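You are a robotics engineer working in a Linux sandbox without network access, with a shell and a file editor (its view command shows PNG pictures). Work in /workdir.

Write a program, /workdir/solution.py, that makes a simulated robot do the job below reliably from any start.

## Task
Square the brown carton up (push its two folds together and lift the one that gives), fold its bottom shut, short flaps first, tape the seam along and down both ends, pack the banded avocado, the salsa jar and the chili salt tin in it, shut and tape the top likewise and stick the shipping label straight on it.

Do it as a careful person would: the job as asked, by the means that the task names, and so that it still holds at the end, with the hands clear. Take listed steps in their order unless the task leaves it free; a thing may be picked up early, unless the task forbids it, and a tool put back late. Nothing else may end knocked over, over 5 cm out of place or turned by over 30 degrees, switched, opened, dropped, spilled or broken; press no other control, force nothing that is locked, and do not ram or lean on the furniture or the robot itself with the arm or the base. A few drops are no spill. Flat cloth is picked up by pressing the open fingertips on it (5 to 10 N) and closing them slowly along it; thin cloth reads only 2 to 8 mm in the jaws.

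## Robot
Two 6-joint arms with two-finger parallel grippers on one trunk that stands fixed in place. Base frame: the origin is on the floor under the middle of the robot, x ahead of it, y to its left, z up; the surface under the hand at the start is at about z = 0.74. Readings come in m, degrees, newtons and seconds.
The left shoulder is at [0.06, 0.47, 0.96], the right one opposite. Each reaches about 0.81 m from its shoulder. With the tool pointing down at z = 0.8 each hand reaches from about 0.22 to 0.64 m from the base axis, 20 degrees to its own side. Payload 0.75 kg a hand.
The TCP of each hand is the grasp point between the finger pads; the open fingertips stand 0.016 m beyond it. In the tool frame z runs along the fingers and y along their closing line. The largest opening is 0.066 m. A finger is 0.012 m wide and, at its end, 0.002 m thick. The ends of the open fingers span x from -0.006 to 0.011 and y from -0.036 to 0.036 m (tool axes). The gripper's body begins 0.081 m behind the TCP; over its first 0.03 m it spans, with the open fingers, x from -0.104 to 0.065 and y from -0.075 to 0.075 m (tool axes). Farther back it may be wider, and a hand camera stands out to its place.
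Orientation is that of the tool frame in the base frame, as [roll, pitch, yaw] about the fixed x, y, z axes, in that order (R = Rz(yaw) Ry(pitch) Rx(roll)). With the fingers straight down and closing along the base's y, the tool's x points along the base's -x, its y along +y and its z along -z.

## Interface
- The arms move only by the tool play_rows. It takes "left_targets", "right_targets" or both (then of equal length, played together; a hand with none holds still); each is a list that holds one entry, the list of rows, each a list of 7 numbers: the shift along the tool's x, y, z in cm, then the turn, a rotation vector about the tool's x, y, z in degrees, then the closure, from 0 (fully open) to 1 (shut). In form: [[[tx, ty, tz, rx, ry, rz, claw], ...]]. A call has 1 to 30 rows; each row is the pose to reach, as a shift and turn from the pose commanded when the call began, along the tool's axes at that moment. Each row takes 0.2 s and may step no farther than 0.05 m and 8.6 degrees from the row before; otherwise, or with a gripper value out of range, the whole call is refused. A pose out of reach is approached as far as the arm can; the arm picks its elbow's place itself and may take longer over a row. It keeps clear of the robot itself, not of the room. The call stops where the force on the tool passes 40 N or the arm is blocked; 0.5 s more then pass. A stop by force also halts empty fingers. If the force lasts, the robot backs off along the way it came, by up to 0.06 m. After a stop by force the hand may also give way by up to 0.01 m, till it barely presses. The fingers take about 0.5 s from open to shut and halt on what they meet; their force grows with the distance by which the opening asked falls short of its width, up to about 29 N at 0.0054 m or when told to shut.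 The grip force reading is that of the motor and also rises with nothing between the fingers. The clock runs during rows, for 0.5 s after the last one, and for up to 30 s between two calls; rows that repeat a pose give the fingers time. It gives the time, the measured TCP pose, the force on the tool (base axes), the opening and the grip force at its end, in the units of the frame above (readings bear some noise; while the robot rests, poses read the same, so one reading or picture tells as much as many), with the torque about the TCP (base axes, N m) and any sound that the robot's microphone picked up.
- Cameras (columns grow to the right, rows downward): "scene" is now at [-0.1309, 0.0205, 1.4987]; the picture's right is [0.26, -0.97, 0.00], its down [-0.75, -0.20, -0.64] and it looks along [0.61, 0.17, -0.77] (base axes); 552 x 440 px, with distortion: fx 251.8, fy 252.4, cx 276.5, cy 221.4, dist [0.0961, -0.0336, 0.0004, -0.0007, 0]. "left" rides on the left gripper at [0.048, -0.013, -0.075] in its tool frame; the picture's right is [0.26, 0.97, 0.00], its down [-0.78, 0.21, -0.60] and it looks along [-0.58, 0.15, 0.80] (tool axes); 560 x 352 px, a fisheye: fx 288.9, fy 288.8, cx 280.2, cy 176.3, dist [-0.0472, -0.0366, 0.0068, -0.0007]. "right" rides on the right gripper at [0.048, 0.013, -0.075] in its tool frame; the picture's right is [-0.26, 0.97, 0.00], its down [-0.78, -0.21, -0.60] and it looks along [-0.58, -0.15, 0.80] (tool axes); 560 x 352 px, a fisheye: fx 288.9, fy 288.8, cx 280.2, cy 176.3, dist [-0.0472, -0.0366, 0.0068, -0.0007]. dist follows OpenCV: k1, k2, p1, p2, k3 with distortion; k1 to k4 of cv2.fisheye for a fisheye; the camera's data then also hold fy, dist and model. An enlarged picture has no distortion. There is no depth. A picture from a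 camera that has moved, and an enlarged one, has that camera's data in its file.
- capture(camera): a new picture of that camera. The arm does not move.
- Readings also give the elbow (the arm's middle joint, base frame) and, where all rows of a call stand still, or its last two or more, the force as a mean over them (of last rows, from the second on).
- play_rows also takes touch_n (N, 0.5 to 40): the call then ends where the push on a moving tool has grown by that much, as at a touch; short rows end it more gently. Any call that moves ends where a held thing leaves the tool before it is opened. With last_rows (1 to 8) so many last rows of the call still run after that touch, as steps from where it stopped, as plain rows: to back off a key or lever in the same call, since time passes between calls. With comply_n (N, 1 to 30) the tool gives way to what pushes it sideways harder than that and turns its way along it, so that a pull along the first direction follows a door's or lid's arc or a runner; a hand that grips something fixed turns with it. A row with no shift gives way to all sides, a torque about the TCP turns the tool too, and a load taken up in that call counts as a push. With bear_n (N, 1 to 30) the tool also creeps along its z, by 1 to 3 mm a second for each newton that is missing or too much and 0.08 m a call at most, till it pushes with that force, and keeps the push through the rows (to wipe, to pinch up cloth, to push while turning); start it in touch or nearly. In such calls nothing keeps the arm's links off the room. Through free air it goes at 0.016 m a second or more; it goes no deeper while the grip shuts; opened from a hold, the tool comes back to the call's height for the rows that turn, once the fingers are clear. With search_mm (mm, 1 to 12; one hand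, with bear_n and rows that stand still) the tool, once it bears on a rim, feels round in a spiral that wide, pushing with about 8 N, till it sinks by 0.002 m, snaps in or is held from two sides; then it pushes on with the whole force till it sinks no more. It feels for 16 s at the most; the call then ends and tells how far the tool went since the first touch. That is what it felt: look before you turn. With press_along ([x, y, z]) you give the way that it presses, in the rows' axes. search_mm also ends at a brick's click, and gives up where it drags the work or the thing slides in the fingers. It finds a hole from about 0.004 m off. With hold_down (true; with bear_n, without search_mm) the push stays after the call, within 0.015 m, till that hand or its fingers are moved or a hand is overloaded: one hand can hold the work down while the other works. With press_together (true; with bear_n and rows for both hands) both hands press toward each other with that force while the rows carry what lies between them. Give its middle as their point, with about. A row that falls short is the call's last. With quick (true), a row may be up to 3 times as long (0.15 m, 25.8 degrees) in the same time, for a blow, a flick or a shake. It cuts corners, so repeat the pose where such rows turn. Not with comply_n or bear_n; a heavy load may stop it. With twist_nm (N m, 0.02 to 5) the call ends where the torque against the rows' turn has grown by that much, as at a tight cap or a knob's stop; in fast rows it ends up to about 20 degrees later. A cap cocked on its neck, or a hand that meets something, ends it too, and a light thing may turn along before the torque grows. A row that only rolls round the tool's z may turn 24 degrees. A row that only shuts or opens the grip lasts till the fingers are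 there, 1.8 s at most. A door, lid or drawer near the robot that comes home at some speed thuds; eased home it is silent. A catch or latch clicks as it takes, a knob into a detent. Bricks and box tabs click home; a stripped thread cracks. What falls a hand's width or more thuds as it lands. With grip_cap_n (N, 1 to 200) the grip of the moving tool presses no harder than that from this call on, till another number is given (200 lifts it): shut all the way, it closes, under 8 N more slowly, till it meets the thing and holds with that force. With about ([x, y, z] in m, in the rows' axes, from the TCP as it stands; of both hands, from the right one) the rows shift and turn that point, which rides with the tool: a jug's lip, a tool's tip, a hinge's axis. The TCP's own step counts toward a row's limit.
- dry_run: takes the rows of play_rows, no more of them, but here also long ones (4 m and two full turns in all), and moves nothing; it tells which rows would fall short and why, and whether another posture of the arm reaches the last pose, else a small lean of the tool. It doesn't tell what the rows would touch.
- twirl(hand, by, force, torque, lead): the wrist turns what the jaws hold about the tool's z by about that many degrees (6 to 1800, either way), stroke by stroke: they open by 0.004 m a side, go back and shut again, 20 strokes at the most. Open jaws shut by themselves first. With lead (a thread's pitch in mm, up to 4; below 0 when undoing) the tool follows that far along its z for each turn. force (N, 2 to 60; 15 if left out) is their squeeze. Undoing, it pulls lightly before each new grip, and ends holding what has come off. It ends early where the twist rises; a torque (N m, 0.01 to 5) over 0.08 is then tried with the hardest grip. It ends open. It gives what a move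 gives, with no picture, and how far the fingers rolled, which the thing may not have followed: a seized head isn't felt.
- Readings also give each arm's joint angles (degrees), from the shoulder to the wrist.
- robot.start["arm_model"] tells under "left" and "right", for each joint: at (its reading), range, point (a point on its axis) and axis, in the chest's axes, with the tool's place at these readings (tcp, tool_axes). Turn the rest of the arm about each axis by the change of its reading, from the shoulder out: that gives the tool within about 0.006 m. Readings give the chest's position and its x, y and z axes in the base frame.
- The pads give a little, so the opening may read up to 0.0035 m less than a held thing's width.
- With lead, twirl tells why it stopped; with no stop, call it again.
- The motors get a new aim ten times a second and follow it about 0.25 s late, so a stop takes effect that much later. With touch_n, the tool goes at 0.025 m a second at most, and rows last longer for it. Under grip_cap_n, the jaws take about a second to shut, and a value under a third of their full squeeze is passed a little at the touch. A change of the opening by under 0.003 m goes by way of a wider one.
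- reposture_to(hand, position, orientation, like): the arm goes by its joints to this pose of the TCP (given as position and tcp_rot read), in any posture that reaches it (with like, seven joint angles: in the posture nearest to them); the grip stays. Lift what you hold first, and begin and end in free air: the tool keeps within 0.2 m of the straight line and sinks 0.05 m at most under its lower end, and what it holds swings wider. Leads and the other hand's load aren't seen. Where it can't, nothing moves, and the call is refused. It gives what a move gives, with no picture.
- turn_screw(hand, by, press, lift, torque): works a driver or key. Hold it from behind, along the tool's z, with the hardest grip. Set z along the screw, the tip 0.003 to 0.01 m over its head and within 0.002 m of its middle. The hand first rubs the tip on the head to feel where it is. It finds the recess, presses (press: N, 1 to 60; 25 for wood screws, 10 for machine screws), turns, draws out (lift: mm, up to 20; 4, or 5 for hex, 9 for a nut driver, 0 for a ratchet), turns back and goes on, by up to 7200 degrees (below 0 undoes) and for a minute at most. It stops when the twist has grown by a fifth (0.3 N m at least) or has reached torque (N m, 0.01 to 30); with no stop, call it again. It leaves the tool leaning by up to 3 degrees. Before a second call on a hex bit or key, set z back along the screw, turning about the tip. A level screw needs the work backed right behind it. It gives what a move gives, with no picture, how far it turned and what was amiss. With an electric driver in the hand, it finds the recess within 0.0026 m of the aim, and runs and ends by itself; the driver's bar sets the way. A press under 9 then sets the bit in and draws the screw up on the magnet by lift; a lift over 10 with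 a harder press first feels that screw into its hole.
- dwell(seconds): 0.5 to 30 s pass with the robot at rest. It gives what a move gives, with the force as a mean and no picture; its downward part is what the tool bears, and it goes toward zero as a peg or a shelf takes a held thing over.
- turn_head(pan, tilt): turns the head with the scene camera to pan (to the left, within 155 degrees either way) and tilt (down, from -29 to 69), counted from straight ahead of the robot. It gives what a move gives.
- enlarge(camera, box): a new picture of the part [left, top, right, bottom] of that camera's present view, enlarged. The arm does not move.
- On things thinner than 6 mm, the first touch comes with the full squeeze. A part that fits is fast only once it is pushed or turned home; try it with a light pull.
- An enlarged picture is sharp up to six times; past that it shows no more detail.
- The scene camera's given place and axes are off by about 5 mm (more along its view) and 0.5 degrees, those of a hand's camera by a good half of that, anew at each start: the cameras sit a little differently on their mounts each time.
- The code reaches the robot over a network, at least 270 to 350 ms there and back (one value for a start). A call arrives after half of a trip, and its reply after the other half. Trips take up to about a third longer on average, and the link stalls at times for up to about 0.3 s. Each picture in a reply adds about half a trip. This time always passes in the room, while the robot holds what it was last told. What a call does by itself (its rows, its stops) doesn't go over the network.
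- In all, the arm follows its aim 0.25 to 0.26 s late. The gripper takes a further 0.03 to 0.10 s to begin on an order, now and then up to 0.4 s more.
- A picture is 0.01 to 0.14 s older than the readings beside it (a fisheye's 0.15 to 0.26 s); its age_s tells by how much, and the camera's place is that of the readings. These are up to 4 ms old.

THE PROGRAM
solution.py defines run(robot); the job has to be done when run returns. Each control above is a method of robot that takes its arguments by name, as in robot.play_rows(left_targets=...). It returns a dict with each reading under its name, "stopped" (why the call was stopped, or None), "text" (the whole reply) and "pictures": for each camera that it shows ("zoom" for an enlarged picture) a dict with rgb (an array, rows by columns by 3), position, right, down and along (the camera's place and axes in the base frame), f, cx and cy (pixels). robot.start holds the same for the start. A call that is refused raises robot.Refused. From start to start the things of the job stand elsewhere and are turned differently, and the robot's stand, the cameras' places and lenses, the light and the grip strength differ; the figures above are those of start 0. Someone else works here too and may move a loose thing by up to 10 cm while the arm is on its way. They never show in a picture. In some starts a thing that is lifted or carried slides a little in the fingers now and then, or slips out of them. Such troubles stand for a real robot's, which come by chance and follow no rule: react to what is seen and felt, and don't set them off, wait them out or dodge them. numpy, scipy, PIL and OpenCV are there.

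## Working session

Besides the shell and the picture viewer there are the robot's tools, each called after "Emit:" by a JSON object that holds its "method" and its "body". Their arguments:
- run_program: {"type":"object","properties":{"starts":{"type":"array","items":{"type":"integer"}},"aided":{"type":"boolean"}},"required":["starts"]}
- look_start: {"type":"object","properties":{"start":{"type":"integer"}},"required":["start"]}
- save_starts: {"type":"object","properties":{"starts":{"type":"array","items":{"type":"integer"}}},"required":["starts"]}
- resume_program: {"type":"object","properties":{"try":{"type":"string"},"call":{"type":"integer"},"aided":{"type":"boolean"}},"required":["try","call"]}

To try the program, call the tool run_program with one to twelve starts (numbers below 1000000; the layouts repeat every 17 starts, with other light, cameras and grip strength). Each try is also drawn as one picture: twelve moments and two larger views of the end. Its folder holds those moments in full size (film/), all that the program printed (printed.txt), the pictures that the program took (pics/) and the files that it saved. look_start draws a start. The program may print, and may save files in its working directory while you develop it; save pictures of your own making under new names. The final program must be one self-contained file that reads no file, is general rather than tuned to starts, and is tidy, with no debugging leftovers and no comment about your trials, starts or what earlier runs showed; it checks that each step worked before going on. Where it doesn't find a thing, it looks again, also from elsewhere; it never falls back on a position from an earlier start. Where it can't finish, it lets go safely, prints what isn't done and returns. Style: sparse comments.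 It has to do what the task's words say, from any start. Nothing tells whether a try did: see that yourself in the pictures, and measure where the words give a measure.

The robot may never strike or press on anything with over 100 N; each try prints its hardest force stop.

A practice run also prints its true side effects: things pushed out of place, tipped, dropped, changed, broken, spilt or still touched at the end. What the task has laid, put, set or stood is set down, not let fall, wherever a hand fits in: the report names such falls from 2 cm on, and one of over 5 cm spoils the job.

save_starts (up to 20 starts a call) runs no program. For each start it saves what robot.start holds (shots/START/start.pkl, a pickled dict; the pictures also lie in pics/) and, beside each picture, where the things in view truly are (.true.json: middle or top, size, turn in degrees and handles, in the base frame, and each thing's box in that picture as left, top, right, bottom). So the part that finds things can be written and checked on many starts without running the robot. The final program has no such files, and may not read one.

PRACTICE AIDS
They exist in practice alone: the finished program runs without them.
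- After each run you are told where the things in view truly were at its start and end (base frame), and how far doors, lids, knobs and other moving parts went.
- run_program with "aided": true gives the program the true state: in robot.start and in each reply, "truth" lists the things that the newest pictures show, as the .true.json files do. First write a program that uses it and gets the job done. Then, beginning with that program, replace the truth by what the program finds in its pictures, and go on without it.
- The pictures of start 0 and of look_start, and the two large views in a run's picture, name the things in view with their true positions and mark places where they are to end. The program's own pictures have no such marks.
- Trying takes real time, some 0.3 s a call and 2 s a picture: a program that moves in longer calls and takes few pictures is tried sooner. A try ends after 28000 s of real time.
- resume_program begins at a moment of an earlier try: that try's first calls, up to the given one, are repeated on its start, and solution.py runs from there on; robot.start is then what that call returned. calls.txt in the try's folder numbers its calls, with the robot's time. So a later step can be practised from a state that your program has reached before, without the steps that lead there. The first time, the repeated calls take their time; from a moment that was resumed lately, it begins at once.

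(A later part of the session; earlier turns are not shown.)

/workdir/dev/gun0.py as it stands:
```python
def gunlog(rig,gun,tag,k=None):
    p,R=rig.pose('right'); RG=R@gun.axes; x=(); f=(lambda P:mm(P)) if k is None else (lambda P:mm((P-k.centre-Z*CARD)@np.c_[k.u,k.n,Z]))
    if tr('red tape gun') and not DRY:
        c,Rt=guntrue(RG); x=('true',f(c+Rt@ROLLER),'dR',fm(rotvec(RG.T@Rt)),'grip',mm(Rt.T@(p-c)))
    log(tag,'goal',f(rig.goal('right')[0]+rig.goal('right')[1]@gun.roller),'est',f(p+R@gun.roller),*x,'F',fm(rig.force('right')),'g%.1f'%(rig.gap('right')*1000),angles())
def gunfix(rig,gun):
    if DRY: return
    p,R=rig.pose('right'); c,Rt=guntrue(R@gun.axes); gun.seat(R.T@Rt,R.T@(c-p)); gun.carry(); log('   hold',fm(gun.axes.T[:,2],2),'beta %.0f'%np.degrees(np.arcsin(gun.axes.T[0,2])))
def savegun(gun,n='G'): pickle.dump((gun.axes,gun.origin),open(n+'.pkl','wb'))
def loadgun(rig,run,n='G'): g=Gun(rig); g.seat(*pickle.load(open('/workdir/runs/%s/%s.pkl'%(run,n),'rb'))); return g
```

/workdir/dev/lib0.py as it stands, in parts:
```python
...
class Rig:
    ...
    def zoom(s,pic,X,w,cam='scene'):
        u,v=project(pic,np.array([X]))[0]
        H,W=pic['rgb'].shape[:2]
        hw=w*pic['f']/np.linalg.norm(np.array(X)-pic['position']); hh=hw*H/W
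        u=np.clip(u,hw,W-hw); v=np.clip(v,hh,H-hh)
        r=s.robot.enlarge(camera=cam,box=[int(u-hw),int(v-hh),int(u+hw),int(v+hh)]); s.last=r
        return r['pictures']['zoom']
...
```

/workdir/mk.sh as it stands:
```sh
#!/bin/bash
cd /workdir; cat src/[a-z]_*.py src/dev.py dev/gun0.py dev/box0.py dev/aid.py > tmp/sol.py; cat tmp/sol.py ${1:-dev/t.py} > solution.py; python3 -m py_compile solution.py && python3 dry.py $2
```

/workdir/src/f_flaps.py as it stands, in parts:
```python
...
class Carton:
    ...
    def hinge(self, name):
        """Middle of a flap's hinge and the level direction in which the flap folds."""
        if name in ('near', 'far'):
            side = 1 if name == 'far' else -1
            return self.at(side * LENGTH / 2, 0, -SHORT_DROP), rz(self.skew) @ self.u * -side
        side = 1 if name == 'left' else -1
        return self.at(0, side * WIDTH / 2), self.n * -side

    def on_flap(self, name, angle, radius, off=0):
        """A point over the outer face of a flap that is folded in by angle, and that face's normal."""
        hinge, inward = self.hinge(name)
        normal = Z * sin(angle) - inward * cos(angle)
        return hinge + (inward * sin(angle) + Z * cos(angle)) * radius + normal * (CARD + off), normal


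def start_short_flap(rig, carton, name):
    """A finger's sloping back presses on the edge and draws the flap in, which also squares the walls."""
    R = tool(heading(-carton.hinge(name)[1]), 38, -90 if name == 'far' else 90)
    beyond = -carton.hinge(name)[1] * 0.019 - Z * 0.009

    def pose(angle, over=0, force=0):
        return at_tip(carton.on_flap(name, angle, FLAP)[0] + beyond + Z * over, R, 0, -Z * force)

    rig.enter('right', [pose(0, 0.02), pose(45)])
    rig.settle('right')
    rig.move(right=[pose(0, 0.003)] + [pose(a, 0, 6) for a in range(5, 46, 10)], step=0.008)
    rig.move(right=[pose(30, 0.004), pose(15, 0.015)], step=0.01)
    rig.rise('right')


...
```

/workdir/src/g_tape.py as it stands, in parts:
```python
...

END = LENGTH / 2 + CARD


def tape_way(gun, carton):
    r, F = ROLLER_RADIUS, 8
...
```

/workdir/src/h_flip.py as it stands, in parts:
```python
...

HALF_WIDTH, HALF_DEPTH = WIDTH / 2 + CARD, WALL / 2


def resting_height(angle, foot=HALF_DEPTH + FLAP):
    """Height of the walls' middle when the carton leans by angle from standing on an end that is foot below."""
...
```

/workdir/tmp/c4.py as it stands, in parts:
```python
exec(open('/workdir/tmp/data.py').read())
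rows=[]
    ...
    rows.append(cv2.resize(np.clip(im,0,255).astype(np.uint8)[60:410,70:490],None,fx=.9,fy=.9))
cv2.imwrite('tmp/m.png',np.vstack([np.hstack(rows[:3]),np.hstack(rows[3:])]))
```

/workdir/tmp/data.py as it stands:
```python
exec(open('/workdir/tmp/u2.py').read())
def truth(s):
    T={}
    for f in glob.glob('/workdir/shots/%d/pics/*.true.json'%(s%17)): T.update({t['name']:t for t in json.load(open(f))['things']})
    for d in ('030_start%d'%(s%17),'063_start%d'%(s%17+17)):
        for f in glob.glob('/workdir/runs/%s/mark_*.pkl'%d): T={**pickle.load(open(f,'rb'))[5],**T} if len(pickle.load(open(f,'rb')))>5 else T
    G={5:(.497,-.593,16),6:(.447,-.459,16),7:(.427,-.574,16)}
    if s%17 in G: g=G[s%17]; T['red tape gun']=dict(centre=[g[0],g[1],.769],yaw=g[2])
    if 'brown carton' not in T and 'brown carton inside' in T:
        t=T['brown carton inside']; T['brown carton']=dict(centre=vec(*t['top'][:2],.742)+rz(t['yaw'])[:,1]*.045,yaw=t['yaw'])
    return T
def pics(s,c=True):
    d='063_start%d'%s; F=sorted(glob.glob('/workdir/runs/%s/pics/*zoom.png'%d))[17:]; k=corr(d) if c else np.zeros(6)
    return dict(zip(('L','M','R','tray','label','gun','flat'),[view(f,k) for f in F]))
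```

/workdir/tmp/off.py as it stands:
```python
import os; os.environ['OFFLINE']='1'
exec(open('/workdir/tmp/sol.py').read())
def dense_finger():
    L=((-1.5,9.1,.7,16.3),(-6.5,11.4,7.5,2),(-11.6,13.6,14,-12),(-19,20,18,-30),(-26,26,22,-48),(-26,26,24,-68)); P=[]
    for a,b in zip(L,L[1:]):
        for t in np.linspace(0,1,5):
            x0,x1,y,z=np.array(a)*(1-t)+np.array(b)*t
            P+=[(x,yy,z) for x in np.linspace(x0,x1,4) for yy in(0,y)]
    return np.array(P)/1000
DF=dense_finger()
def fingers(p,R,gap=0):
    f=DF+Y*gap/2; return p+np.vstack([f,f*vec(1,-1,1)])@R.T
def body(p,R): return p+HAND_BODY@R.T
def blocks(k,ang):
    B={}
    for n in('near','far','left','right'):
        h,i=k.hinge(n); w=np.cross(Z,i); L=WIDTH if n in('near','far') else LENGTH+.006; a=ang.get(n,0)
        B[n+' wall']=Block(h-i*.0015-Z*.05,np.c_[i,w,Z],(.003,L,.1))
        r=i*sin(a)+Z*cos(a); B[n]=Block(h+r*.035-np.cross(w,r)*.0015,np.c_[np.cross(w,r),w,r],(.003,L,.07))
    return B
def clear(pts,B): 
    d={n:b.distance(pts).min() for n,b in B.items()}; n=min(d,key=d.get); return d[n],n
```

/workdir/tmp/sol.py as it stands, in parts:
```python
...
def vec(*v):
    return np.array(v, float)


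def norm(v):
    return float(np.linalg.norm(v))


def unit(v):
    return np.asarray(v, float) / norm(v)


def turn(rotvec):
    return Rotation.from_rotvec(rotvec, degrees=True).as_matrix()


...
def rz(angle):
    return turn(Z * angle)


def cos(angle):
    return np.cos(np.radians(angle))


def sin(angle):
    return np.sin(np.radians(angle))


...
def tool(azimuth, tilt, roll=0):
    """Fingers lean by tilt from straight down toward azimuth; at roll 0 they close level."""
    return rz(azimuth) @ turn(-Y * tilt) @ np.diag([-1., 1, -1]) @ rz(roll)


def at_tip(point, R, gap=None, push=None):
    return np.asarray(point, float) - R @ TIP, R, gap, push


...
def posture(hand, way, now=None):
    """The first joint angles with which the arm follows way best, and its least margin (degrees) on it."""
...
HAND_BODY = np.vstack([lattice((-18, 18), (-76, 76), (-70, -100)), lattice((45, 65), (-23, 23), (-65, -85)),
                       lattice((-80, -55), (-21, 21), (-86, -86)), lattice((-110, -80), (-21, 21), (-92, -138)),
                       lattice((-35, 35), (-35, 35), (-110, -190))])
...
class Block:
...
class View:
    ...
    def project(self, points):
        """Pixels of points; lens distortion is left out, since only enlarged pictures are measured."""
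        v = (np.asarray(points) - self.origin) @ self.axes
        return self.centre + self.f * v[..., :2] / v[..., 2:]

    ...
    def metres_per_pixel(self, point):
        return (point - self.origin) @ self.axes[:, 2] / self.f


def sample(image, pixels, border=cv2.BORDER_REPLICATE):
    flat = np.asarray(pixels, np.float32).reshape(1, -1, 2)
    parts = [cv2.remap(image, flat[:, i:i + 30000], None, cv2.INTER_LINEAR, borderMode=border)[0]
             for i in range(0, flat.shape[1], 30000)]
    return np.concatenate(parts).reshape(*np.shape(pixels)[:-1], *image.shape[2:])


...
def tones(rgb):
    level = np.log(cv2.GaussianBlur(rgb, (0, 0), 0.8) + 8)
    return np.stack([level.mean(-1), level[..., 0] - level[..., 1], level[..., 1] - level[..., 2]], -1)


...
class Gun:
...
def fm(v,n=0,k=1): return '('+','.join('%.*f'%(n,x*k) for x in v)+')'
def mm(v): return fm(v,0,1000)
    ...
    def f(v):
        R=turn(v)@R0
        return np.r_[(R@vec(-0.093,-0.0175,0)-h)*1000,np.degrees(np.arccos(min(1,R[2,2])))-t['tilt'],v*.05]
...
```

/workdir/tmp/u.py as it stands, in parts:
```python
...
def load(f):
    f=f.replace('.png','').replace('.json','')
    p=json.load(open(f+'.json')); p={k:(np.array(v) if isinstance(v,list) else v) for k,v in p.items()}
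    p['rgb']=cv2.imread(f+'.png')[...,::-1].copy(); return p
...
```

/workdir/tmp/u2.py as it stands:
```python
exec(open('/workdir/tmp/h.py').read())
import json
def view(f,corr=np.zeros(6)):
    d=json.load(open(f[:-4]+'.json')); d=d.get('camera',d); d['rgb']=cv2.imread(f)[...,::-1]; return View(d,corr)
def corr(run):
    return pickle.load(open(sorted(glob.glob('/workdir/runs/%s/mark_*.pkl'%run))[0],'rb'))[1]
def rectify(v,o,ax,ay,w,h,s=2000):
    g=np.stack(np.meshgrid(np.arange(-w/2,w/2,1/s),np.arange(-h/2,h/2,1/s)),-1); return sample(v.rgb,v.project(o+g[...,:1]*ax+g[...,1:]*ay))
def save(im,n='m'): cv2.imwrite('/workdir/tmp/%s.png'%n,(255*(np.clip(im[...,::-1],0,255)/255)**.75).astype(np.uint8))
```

```bash
cd /workdir; python3 - <<'E'
s=open('src/f_flaps.py').read()
i=s.index('def start_short_flap')
open('src/f_flaps.py','w').write('''

# ---------------------------------------------------------------- the flaps

UNDERSIDE = vec(0.012, 0, -0.004)


'''+s[i:])
s=open('src/h_flip.py').read()
s=s.replace("HALF_WIDTH, HALF_DEPTH = WIDTH / 2 + CARD, WALL / 2\n\n\n","")
open('src/h_flip.py','w').write(s)
s=open('src/g_tape.py').read()
s=s.replace("END = LENGTH / 2 + CARD\n\n\n","")
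open('src/g_tape.py','w').write(s)
E
cat > src/e_carton.py <<'E'


# ---------------------------------------------------------------- the opened carton

LENGTH, WIDTH, WALL, FLAP, CARD = 0.2, 0.14, 0.102, 0.07, 0.0035
END, HALF_WIDTH, HALF_DEPTH, SHORT_DROP = LENGTH / 2 + CARD, WIDTH / 2 + CARD, WALL / 2, 0.004
FLAPS = ('far', 'left', 'near', 'right')


def anneal(score, start, spread, scales):
    """The parameters near start with the best score(candidates, scale), sought on ever finer scales."""
    random = np.random.default_rng(0)
    tried = start + spread * random.normal(size=(6000, len(start)))
    for scale in scales:
        value = score(tried, scale) - 0.002 * (((tried - start) / (spread + 1e-9)) ** 2).sum(1)
        best = tried[np.argsort(-value)[:60]]
        noise = np.minimum(spread, np.maximum(0.5 * best.std(0), spread * scale * 25))
        tried = np.repeat(best, 20, 0)
        tried += noise * random.normal(size=tried.shape) * (random.random(tried.shape) < 0.5)
        tried[::20] = best
    return best[:5].mean(0), score(best[:1], scales[-1])[0]


def hidden(origin, points, panels):
    """Which points lie behind one of the panels (corner and two sides each), seen from origin."""
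    behind = np.zeros(len(points), bool)
    for corner, a, b in panels:
        s, t, out = (np.linalg.inv(np.c_[a, b, unit(np.cross(a, b))]) @ (np.vstack([origin, points]) - corner).T)
        part = out[0] / (out[0] - out[1:])
        s, t = s[0] + part * (s[1:] - s[0]), t[0] + part * (t[1:] - t[0])
        behind |= (out[0] * out[1:] < 0) & (np.abs(out[1:]) > 0.003) & (np.abs(s - 0.5) < 0.49) & (np.abs(t - 0.5) < 0.49)
    return behind


class Carton:
    """Middle of the rim; u runs along the seam, n across it to the left; depth is from the rim to the other end."""

    def __init__(self, centre, yaw, depth, lying=False):
        self.centre, self.yaw, self.depth, self.lying = centre, yaw, depth, lying
        self.skew, self.flaps, self.score = 0, dict.fromkeys(FLAPS, 0), 0

    @property
    def u(self):
        return rz(self.yaw)[:, 0]

    @property
    def n(self):
        return rz(self.yaw)[:, 1]

    def at(self, along, across=0, up=0):
        return self.centre + self.u * along + self.n * across + Z * up

    def hinge(self, name):
        """Middle of a flap's hinge and the level direction in which the flap folds."""
        if name in ('near', 'far'):
            side = 1 if name == 'far' else -1
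            return self.at(side * LENGTH / 2, 0, -SHORT_DROP), rz(self.skew) @ self.u * -side
        side = 1 if name == 'left' else -1
        return self.centre + rz(self.skew) @ self.n * side * WIDTH / 2, self.n * -side

    def on_flap(self, name, angle, radius, off=0):
        """A point over the outer face of a flap that is folded in by angle, and that face's normal."""
        hinge, inward = self.hinge(name)
        normal = Z * sin(angle) - inward * cos(angle)
        return hinge + (inward * sin(angle) + Z * cos(angle)) * radius + normal * (CARD + off), normal

    def block(self):
        top = max(FLAP * cos(min(self.flaps.values())), CARD)
        axes = rz(self.yaw) @ turn(X * 90 * self.lying)
        return Block(self.centre + axes[:, 2] * (top - self.depth) / 2, axes, (2 * END, 2 * HALF_WIDTH, top + self.depth))

    def edges(self, x):
        """End points of each side's six edges for rows x of (x, y, yaw, skew, four flap angles)."""
        zero = 0 * x[:, :1]
        u, n = X + zero, np.c_[-sin(x[:, 3]), cos(x[:, 3]), zero]
        square = np.cross(n, Z)
        sides = ((u * LENGTH, n * WIDTH, square), (n * WIDTH, u * LENGTH, Y + zero),
                 (-u * LENGTH, n * WIDTH, -square), (-n * WIDTH, u * LENGTH, -Y + zero))
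        edges = []
        for k, (middle, side, out) in enumerate(sides):
            angle, short = x[:, 4 + k, None], k % 2 == 0
            hinge, span = middle / 2 - Z * SHORT_DROP * short, side * (0.48 if short else 0.5)
            root = hinge + (out * cos(angle) + Z * sin(angle)) * CARD / 2
            free = root + (Z * cos(angle) - out * sin(angle)) * FLAP
            wall, foot = hinge + out * CARD, middle / 2 + out * CARD - Z * self.depth
            corner = side * (0.52 if k in (0, 3) else -0.52)
            edges += [(free - span, free + span), (root - span, free - span), (root + span, free + span),
                      (wall - span, wall + span), (foot - span, foot + span), (foot + corner, wall + corner)]
        local = np.moveaxis(np.array(edges), 2, 0) @ turn(X * 90 * self.lying).T
        c, s = cos(x[:, 2, None, None]), sin(x[:, 2, None, None])
        return np.stack([x[:, 0, None, None] + c * local[..., 0] - s * local[..., 1],
                         x[:, 1, None, None] + s * local[..., 0] + c * local[..., 1], self.centre[2] + local[..., 2]], -1)

    def fit(self, view, reach, skew):
        """Lays the carton's edges on those of the picture."""
        level, size = tones(view.rgb)[..., 0], view.metres_per_pixel(self.centre)
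        along = (np.arange(9) + 0.5)[:, None] / 9
        x = vec(*self.centre[:2], self.yaw, self.skew, *self.flaps.values())
        bent = np.where(x[4:] > 85, 0.0, np.where(x[4:] > 15, 8, 4))

        def score(tried, scale):
            ends = view.project(self.edges(tried)).astype(np.float32)
            run = ends[:, :, 1] - ends[:, :, 0]
            across = run[..., ::-1] * vec(1, -1) / (np.linalg.norm(run, axis=-1, keepdims=True) + 1e-6) * scale / size
            pixels = (ends[:, :, :1] + along * run[:, :, None]).reshape(len(tried), -1, 3, 2)[:, seen]
            across = np.repeat(across, 3, 1)[:, seen, None]
            image = cv2.GaussianBlur(level, (0, 0), 0.7 * scale / size)
            step = np.abs((sample(image, pixels + across) - sample(image, pixels - across)).mean(-1))
            return step / (step + 0.15) @ weight[seen] / weight[seen].sum()

        for spread, scales in ((vec(reach, reach, reach * 330, skew, *bent / 2), (0.005, 0.004, 0.003, 0.002, 0.002)),
                               (vec(0.003, 0.003, 1.5, min(skew, 2), *bent), (0.002, 0.0015, 0.001, 0.001, 0.001))):
            e = self.edges(x[None])[0]
            middles = (e[:, :1] + along[1::3] * (e[:, 1:] - e[:, :1])).reshape(-1, 3)
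            panels = [(e[k + 1, 0], e[k + 2, 0] - e[k + 1, 0], e[k + 1, 1] - e[k + 1, 0]) for k in range(0, 24, 6)] \
                + [(e[k + 4, 0], e[k + 4, 1] - e[k + 4, 0], e[k + 3, 0] - e[k + 4, 0]) for k in range(0, 24, 6)]
            kinds = [(2, 1, 1, min(1, abs(angle) / 40), 0.7, 1.5) for angle in x[4:]]
            weight = np.repeat(np.ravel(kinds) * np.linalg.norm(e[:, 1] - e[:, 0], axis=1) ** 0.5, 3)
            seen = ~hidden(view.origin, middles, panels)
            x, self.score = anneal(score, x, spread, scales)
        self.centre, self.yaw, self.skew = vec(*x[:2], self.centre[2]), x[2], x[3]
        self.flaps = dict(zip(FLAPS, x[4:]))
E
./mk.sh >/dev/null 2>&1; for r in 052 053 054 059 061; do echo $r; grep -E "carton|lying" runs/${r}_start0/log.txt | cut -c1-150; python3 - <<E
import glob,json
print([(f[-13:-10],round(json.load(open(f))['f'])) for f in sorted(glob.glob('/workdir/runs/${r}_start0/pics/*zoom.json'))])
E
done
```

```text
052
   carton (404,-162,912) yaw -29.7 skew -16.3 C(354,-213,861) y-29 t90 w=74
   carton (364,-108,912) yaw -35.4 skew -7.0 C(316,-162,861) y-35 t90 rb=24 kb=-3 w=83 kt=2
   carton (410,-149,912) yaw -35.6 skew -7.3 C(361,-202,861) y-36 t90 lb=21 kb=-3 w=83 rb=24
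[('134', 629), ('135', 629), ('142', 1053), ('145', 1053), ('150', 1053), ('155', 629), ('163', 1007), ('166', 1007), ('170', 1007), ('176', 629)]
053
   carton (404,-162,912) yaw -29.7 skew -16.3 C(354,-213,861) y-29 t90 w=74
   carton (408,-152,912) yaw -35.0 skew -10.1 C(358,-204,861) y-35 t90 rb=19 kb=-4 w=80
   carton (410,-159,912) yaw -37.6 skew -7.0 C(359,-211,861) y-37 t90 lb=21 kb=-4 w=83 rb=19
   carton (408,-156,912) yaw -35.8 skew -2.8 C(363,-213,861) y-36 t90 rb=80 lb=74 kb=-4 w=87 kt=2
[('135', 629), ('136', 629), ('147', 629), ('159', 629), ('172', 1052), ('174', 1052), ('177', 1052), ('183', 629)]
054
   carton (408,-156,912) yaw -35.8 skew -2.8 C(363,-213,861) y-36 t90 rb=80 lb=74 kb=-4 w=87 kt=2
   carton (409,-146,912) yaw -38.2 skew -2.8 C(362,-201,861) y-38 t90 kb=44 lb=83 rb=89 w=87
   carton (402,-152,912) yaw -38.6 skew -0.5 C(357,-207,861) y-38 t90 fb=44 kb=39 lb=86 rb=86 w=90
   carton (402,-152,912) yaw -38.6 skew -0.3 C(358,-208,861) y-38 t90 lb=90 w=90 fb=90 kb=90 rb=90
[('184', 629), ('185', 629), ('203', 629), ('214', 629), ('225', 888), ('226', 629)]
059
   carton (402,-152,912) yaw -38.2 skew -0.4 C(357,-208,861) y-38 t90 kb=90 w=90 lb=90 fb=90
   carton (403,-152,912) yaw -38.2 skew -0.5 C(358,-208,861) y-38 t90 fb=90 rb=90 w=90 lb=90 kb=90
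[('271', 629), ('273', 574), ('275', 574), ('277', 574), ('279', 574), ('281', 574), ('283', 574), ('285', 574), ('288', 574), ('290', 574), ('292', 574), ('294', 574), ('296', 574), ('298', 574), ('314', 1355), ('315', 629)]
061
   carton (403,-152,912) yaw -38.2 skew -0.5 C(358,-208,861) y-38 t90 fb=90 rb=90 w=90 lb=90 kb=90
   lying (427,-171,813) -90.56170533256655 C(427,-171,885) y-91 t180 rt=9 w=90 fb=90 kb=90 lb=90
   carton (410,-171,843) yaw -29.0 skew 0.5 C(444,-108,792) y-29 t90 w=90 rt=9 kb=90 ft=-2
[('317', 629), ('318', 629), ('332', 1128), ('335', 961), ('337', 961), ('339', 961), ('342', 961), ('346', 667), ('364', 960), ('365', 629)]
```

```bash
cd /workdir; cat > tmp/c5.py <<'E'
exec(open('/workdir/tmp/data.py').read())
import time
C=[('053','135',(404,-162,912),-29.7,-16.3,(0,0,0,0),0),('053','147',(408,-152,912),-35,-10.1,(19,0,0,-4),0),('053','159',(410,-159,912),-37.6,-7,(19,0,21,-4),0),('053','183',(408,-156,912),-35.8,-2.8,(80,0,74,-4),0),
('054','203',(409,-146,912),-38.2,-2.8,(89,44,83,0),0),('054','214',(402,-152,912),-38.6,-.5,(86,39,86,44),0),('061','317',(403,-152,912),-38.2,-.5,(90,90,90,90),0),('061','346',(376,-171,813.5),-90.6,0,(9,0,0,0),1),('061','365',(410,-171,843),-29,.5,(9,0,0,0),0)]
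rs=np.random.default_rng(int(sys.argv[1]) if sys.argv[1:] else 0); ims=[]
for run,p,c,yaw,sk,fl,ly in C:
    v=view('/workdir/runs/%s_start0/pics/%s_zoom.png'%(run,p),corr(run+'_start0')); c=vec(*c)/1000; o=[]
    for t in range(3):
        k=Carton(c+vec(*rs.uniform(-.03,.03,2),0),yaw+rs.uniform(-10,10),.172 if c[2]>.9 else .104,ly); k.skew=sk/2; k.flaps=dict(zip(FLAPS,[90 if a>82 else 0 if a<15 else a+rs.uniform(-8,8) for a in fl]))
        t0=time.time(); k.fit(v,.025,6 if sk<-5 else 2); o.append('%s y%+.1f s%+.1f %s %.2f'%(mm((k.centre-c)[:2]),k.yaw-yaw,k.skew-sk,fm(list(k.flaps.values())),k.score))
    print(run,p,*o,'%.1fs'%(time.time()-t0),sep=' | ')
    im=cv2.resize((255*(v.rgb[...,::-1]/255)**.7).astype(np.uint8),None,fx=2,fy=2)
    for a,b in v.project(k.edges(vec(*k.centre[:2],k.yaw,k.skew,*k.flaps.values())[None])[0])*2+.5: cv2.line(im,tuple(np.int32(a)),tuple(np.int32(b)),(0,255,0),1)
    m=np.int32(v.project(c-Z*.03)*2); ims.append(im[max(0,m[1]-200):,max(0,m[0]-190):][:400,:380])
cv2.imwrite('tmp/m.png',np.vstack([np.hstack([ims[i] for i in r]) for r in ((0,2,3,4),(5,6,7,8))]))
E
python3 tmp/c5.py
```

```text
053 | 135 | (9,-2) y+0.6 s-0.9 (-1,-1,-1,-1) 0.59 | (9,-2) y+0.6 s-0.7 (-1,-1,-0,-1) 0.60 | (11,-3) y+0.2 s-0.6 (1,-2,-2,-2) 0.58 | 0.4s
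053 | 147 | (14,-4) y+0.0 s+0.7 (21,-3,-2,-4) 0.55 | (13,-3) y+0.4 s+0.2 (20,-3,-2,-4) 0.54 | (9,-2) y+0.4 s-0.9 (17,-5,-1,-3) 0.54 | 0.4s
053 | 159 | (8,-2) y+0.8 s-0.2 (19,-4,18,-1) 0.52 | (8,-2) y+0.5 s-1.1 (19,-4,18,-1) 0.52 | (8,-2) y+0.2 s-1.2 (20,-5,19,-1) 0.52 | 0.4s
053 | 183 | (7,-3) y+0.4 s-0.1 (80,-6,73,-0) 0.62 | (8,-3) y-0.2 s-0.9 (81,-6,74,-1) 0.61 | (9,-3) y-0.2 s-0.6 (85,-5,76,-2) 0.59 | 0.4s
054 | 203 | (11,-3) y-0.2 s-1.7 (90,49,90,-3) 0.53 | (11,-3) y-0.3 s-1.7 (90,49,90,-3) 0.53 | (11,-3) y-0.3 s-1.6 (90,49,90,-3) 0.53 | 0.4s
054 | 214 | (10,-2) y+1.0 s-0.3 (90,40,90,47) 0.56 | (11,-2) y+1.1 s-0.4 (90,41,90,47) 0.56 | (11,-2) y+1.0 s-0.5 (90,40,90,47) 0.55 | 0.4s
061 | 317 | (8,-1) y+0.1 s-2.1 (90,90,90,90) 0.36 | (8,-1) y+0.1 s-2.2 (90,90,90,90) 0.36 | (8,-1) y+0.1 s-2.1 (90,90,90,90) 0.36 | 0.4s
061 | 346 | (7,1) y-0.3 s-0.2 (6,0,1,2) 0.54 | (6,1) y-0.3 s-0.5 (6,-1,1,3) 0.54 | (7,0) y+0.0 s+0.2 (6,1,1,1) 0.53 | 0.4s
061 | 365 | (5,-0) y-0.3 s-1.2 (5,-3,2,2) 0.58 | (6,-0) y-0.4 s-1.1 (6,-3,1,-1) 0.58 | (6,-0) y-0.3 s-1.3 (6,-3,1,-2) 0.58 | 0.4s
```

View /workdir/tmp/m.png

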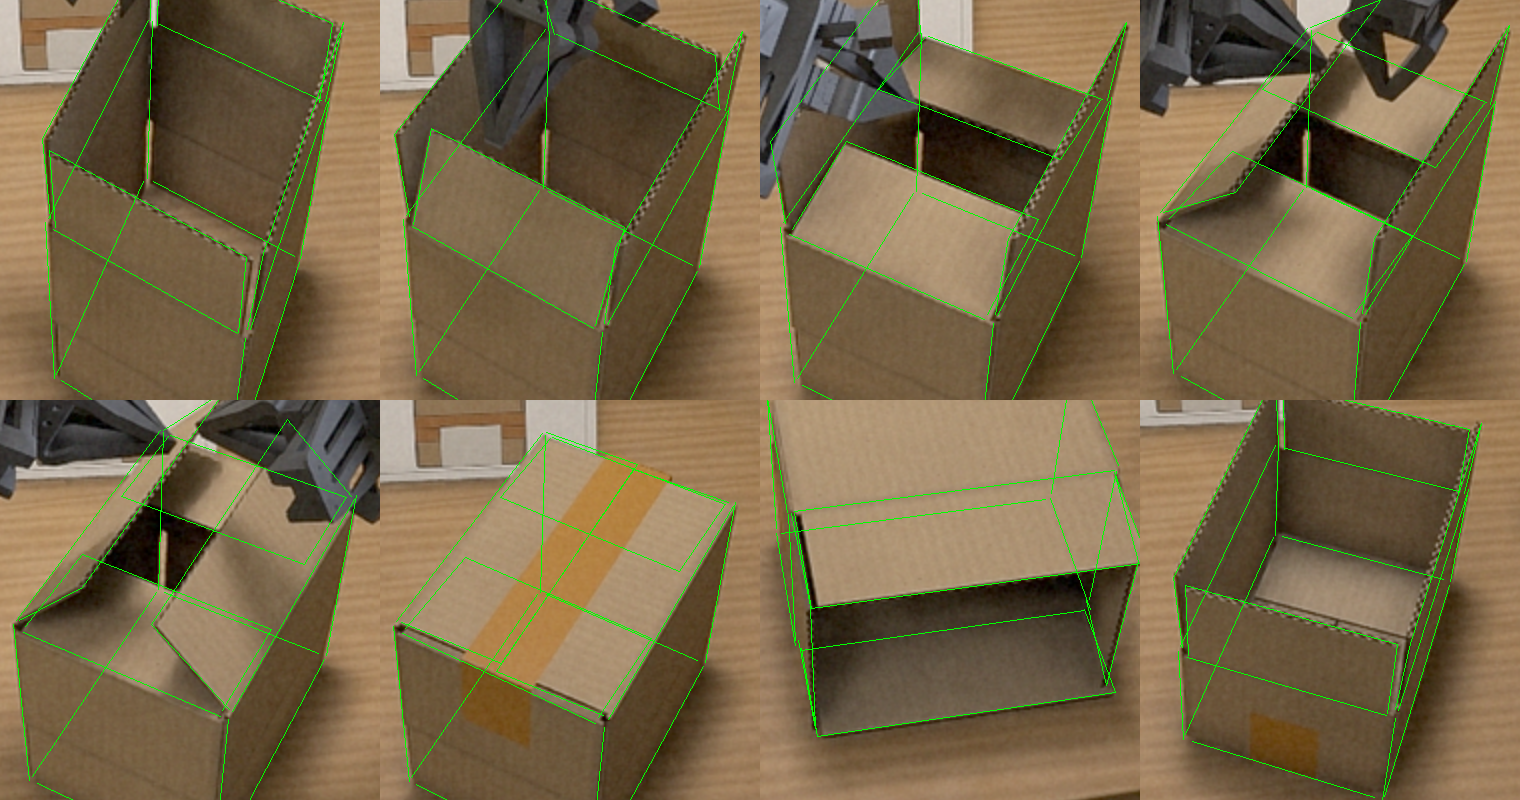

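```bash
cd /workdir; cat > tmp/p1.py <<'E'
exec(open('/workdir/tmp/off.py').read())
import itertools
k=Carton(vec(.41,-.17,.843),-30,.103); B=blocks(k,{})
def ev(side,u,n,z,tilt,tw,lean,gap,n0):
    R=tool(k.yaw+90*side+tw,tilt); R=turn(R[:,0]*0+rz(k.yaw+90*side+tw)[:,0]*lean)@R; d=1; way=[]
    for t in np.linspace(0,1,7):
        tip=k.at(u*(1-t*.5),n+(n0*side-n)*t)*vec(1,1,0)+Z*(z+t*(.92-.747)); p=at_tip(tip,R)[0]; way.append((p,R))
        c=clear(np.vstack([body(p,R),fingers(p,R,gap)]),B)
        if c[0]<d: d,w=c[0],(c[1],round(t,1))
    return d*1000,w,way
for name,z,gap,nmax,sides in(('tin',.767,.056,.040,(1,)),('jar',.803,.052,.038,(1,)),('avo',.769,.062,.026,(1,-1))):
  for side in sides:
    for u in ((0,-.03,-.04) if name=='tin' else (0,.028) if name=='jar' else (0,)):
        o=[]
        for tilt,tw,n,n0 in itertools.product((15,20,25,30,35),(-20,-10,0,10,20),(nmax,nmax-.01,nmax-.02),(0,.02,.035)):
            d,w,way=ev(side,u,n*side,z,tilt,tw,0,gap,n0); o.append((round(d,1),w,tilt,tw,n,n0,way))
        o.sort(key=lambda o:-o[0])
        for b in o[:2]: print(name,side,u,b[:6],'margin %.0f'%posture('right',b[6][::-1])[1])
E
python3 tmp/p1.py
```

```text
tin 1 0 (np.float64(0.2), ('right wall', np.float64(0.0)), 25, 0, 0.02, 0.02) margin 40
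tin 1 0 (np.float64(-0.1), ('left', np.float64(0.0)), 15, 0, 0.02, 0.02) margin 38
tin 1 -0.03 (np.float64(-0.5), ('left', np.float64(0.0)), 15, -10, 0.03, 0) margin 38
tin 1 -0.03 (np.float64(-0.5), ('left', np.float64(0.0)), 15, -10, 0.03, 0.02) margin 38
tin 1 -0.04 (np.float64(-0.7), ('left', np.float64(0.0)), 20, 10, 0.04, 0) margin 38
tin 1 -0.04 (np.float64(-0.7), ('left', np.float64(0.0)), 20, 10, 0.04, 0.02) margin 38
jar 1 0 (np.float64(10.5), ('left', np.float64(0.0)), 20, -10, 0.038, 0.035) margin 42
jar 1 0 (np.float64(10.5), ('left', np.float64(0.0)), 20, 0, 0.038, 0.02) margin 41
jar 1 0.028 (np.float64(6.3), ('far', np.float64(0.0)), 25, -20, 0.038, 0.035) margin 42
jar 1 0.028 (np.float64(4.8), ('right', np.float64(0.2)), 25, -20, 0.038, 0.02) margin 42
avo 1 0 (np.float64(1.6), ('left', np.float64(0.0)), 15, 0, 0.026, 0) margin 37
avo 1 0 (np.float64(1.6), ('left', np.float64(0.0)), 15, 0, 0.026, 0.02) margin 37
avo -1 0 (np.float64(1.6), ('right', np.float64(0.0)), 15, 0, 0.026, 0) margin 11
avo -1 0 (np.float64(1.6), ('right', np.float64(0.0)), 15, 0, 0.026, 0.02) margin 11
```

```bash
cd /workdir; cat > tmp/p1.py <<'E'
exec(open('/workdir/tmp/off.py').read())
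import itertools
k=Carton(vec(.41,-.17,.843),-30,.103)
def fine(*spans): return np.stack(np.meshgrid(*[np.linspace(a,b,int(abs(b-a)/4)+1) for a,b in spans]),-1).reshape(-1,3)/1000
U=fine((-110,-55),(-21,21),(-86,-86)); U[:,2]-=np.maximum(0,-U[:,0]-.08)*.2
HB=np.vstack([HAND_BODY,U,fine((-18,18),(-76,76),(-70,-70))])
def cl(P):
    L=(P-k.centre)@rz(k.yaw); d=np.c_[.1-np.abs(L[:,0]),.07-np.abs(L[:,1])]; m=np.maximum(d.min(1),L[:,2]-.07); i=m.argmin(); return m[i],mm(L[i])
def ev(side,u,n,z,tilt,tw,gap,u0,n0):
    R=tool(k.yaw+90*side+tw,tilt); d=1; way=[]
    for t in np.linspace(0,1,6):
        tip=k.at(u+(u0-u)*t,n+(n0*side-n)*t)*vec(1,1,0)+Z*(z+t*(.92-.747)); p=at_tip(tip,R)[0]; way.append((p,R))
        c=cl(np.vstack([p+HB@R.T,fingers(p,R,gap)]))
        if c[0]<d: d,w=c[0],(c[1],float(round(t,1)))
    return d*1000,w,way
for name,z,gap,ns,side,us in(('tin',.776,.056,(.025,.03,.035,.04),1,(-.015,-.025,-.035)),('jar',.803,.052,(.03,.037),1,(.035,.045,-.045)),('avo',.776,.062,(.025,.03),-1,(0,.015))):
    for u in us:
        o=[]
        for tilt,tw,n,n0 in itertools.product((15,20,25,30),(-40,-30,-20,-10,0,10,20,30,40),ns,(.02,.03)):
            d,w,way=ev(side,u,n*side,z,tilt,tw,gap,u,n0); o.append((float(round(d,1)),w,tilt,tw,n,n0,way))
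        o.sort(key=lambda o:-o[0])
        for b in o[:3:2]: print(name,side,u,b[:6],'margin %.0f'%posture('right',b[6][::-1])[1])
E
python3 tmp/p1.py
```

```text
tin 1 -0.015 (-1.0, ('(6,73,69)', 0.0), 25, 0, 0.03, 0.03) margin 41
tin 1 -0.015 (-1.7, ('(20,-79,68)', 0.0), 30, 0, 0.035, 0.03) margin 41
tin 1 -0.025 (-1.0, ('(-101,-8,10)', 0.0), 25, 0, 0.03, 0.03) margin 41
tin 1 -0.025 (-1.7, ('(10,-79,68)', 0.0), 30, 0, 0.035, 0.03) margin 42
tin 1 -0.035 (-1.4, ('(-53,-71,32)', 0.0), 25, 40, 0.025, 0.03) margin 37
tin 1 -0.035 (-1.7, ('(12,-75,68)', 0.0), 30, 40, 0.035, 0.02) margin 36
jar 1 0.035 (7.5, ('(92,-15,47)', 0.0), 25, -30, 0.037, 0.03) margin 42
jar 1 0.035 (4.3, ('(3,-66,52)', 0.2), 30, -30, 0.037, 0.03) margin 43
jar 1 0.045 (3.6, ('(63,-66,59)', 0.0), 25, -40, 0.03, 0.02) margin 42
jar 1 0.045 (2.7, ('(-29,67,46)', 0.0), 30, -40, 0.037, 0.02) margin 42
jar 1 -0.045 (3.6, ('(-63,-66,59)', 0.0), 25, 40, 0.03, 0.02) margin 41
jar 1 -0.045 (2.7, ('(29,67,46)', 0.0), 30, 40, 0.037, 0.02) margin 40
avo -1 0 (-1.0, ('(-21,-73,69)', 0.0), 25, 0, 0.03, 0.03) margin 10
avo -1 0 (-1.4, ('(18,71,32)', 0.0), 25, 40, 0.025, 0.03) margin 29
avo -1 0.015 (-1.0, ('(-6,-73,69)', 0.0), 25, 0, 0.03, 0.03) margin 11
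avo -1 0.015 (-1.9, ('(-8,72,68)', 0.4), 25, 0, 0.03, 0.02) margin 11
```

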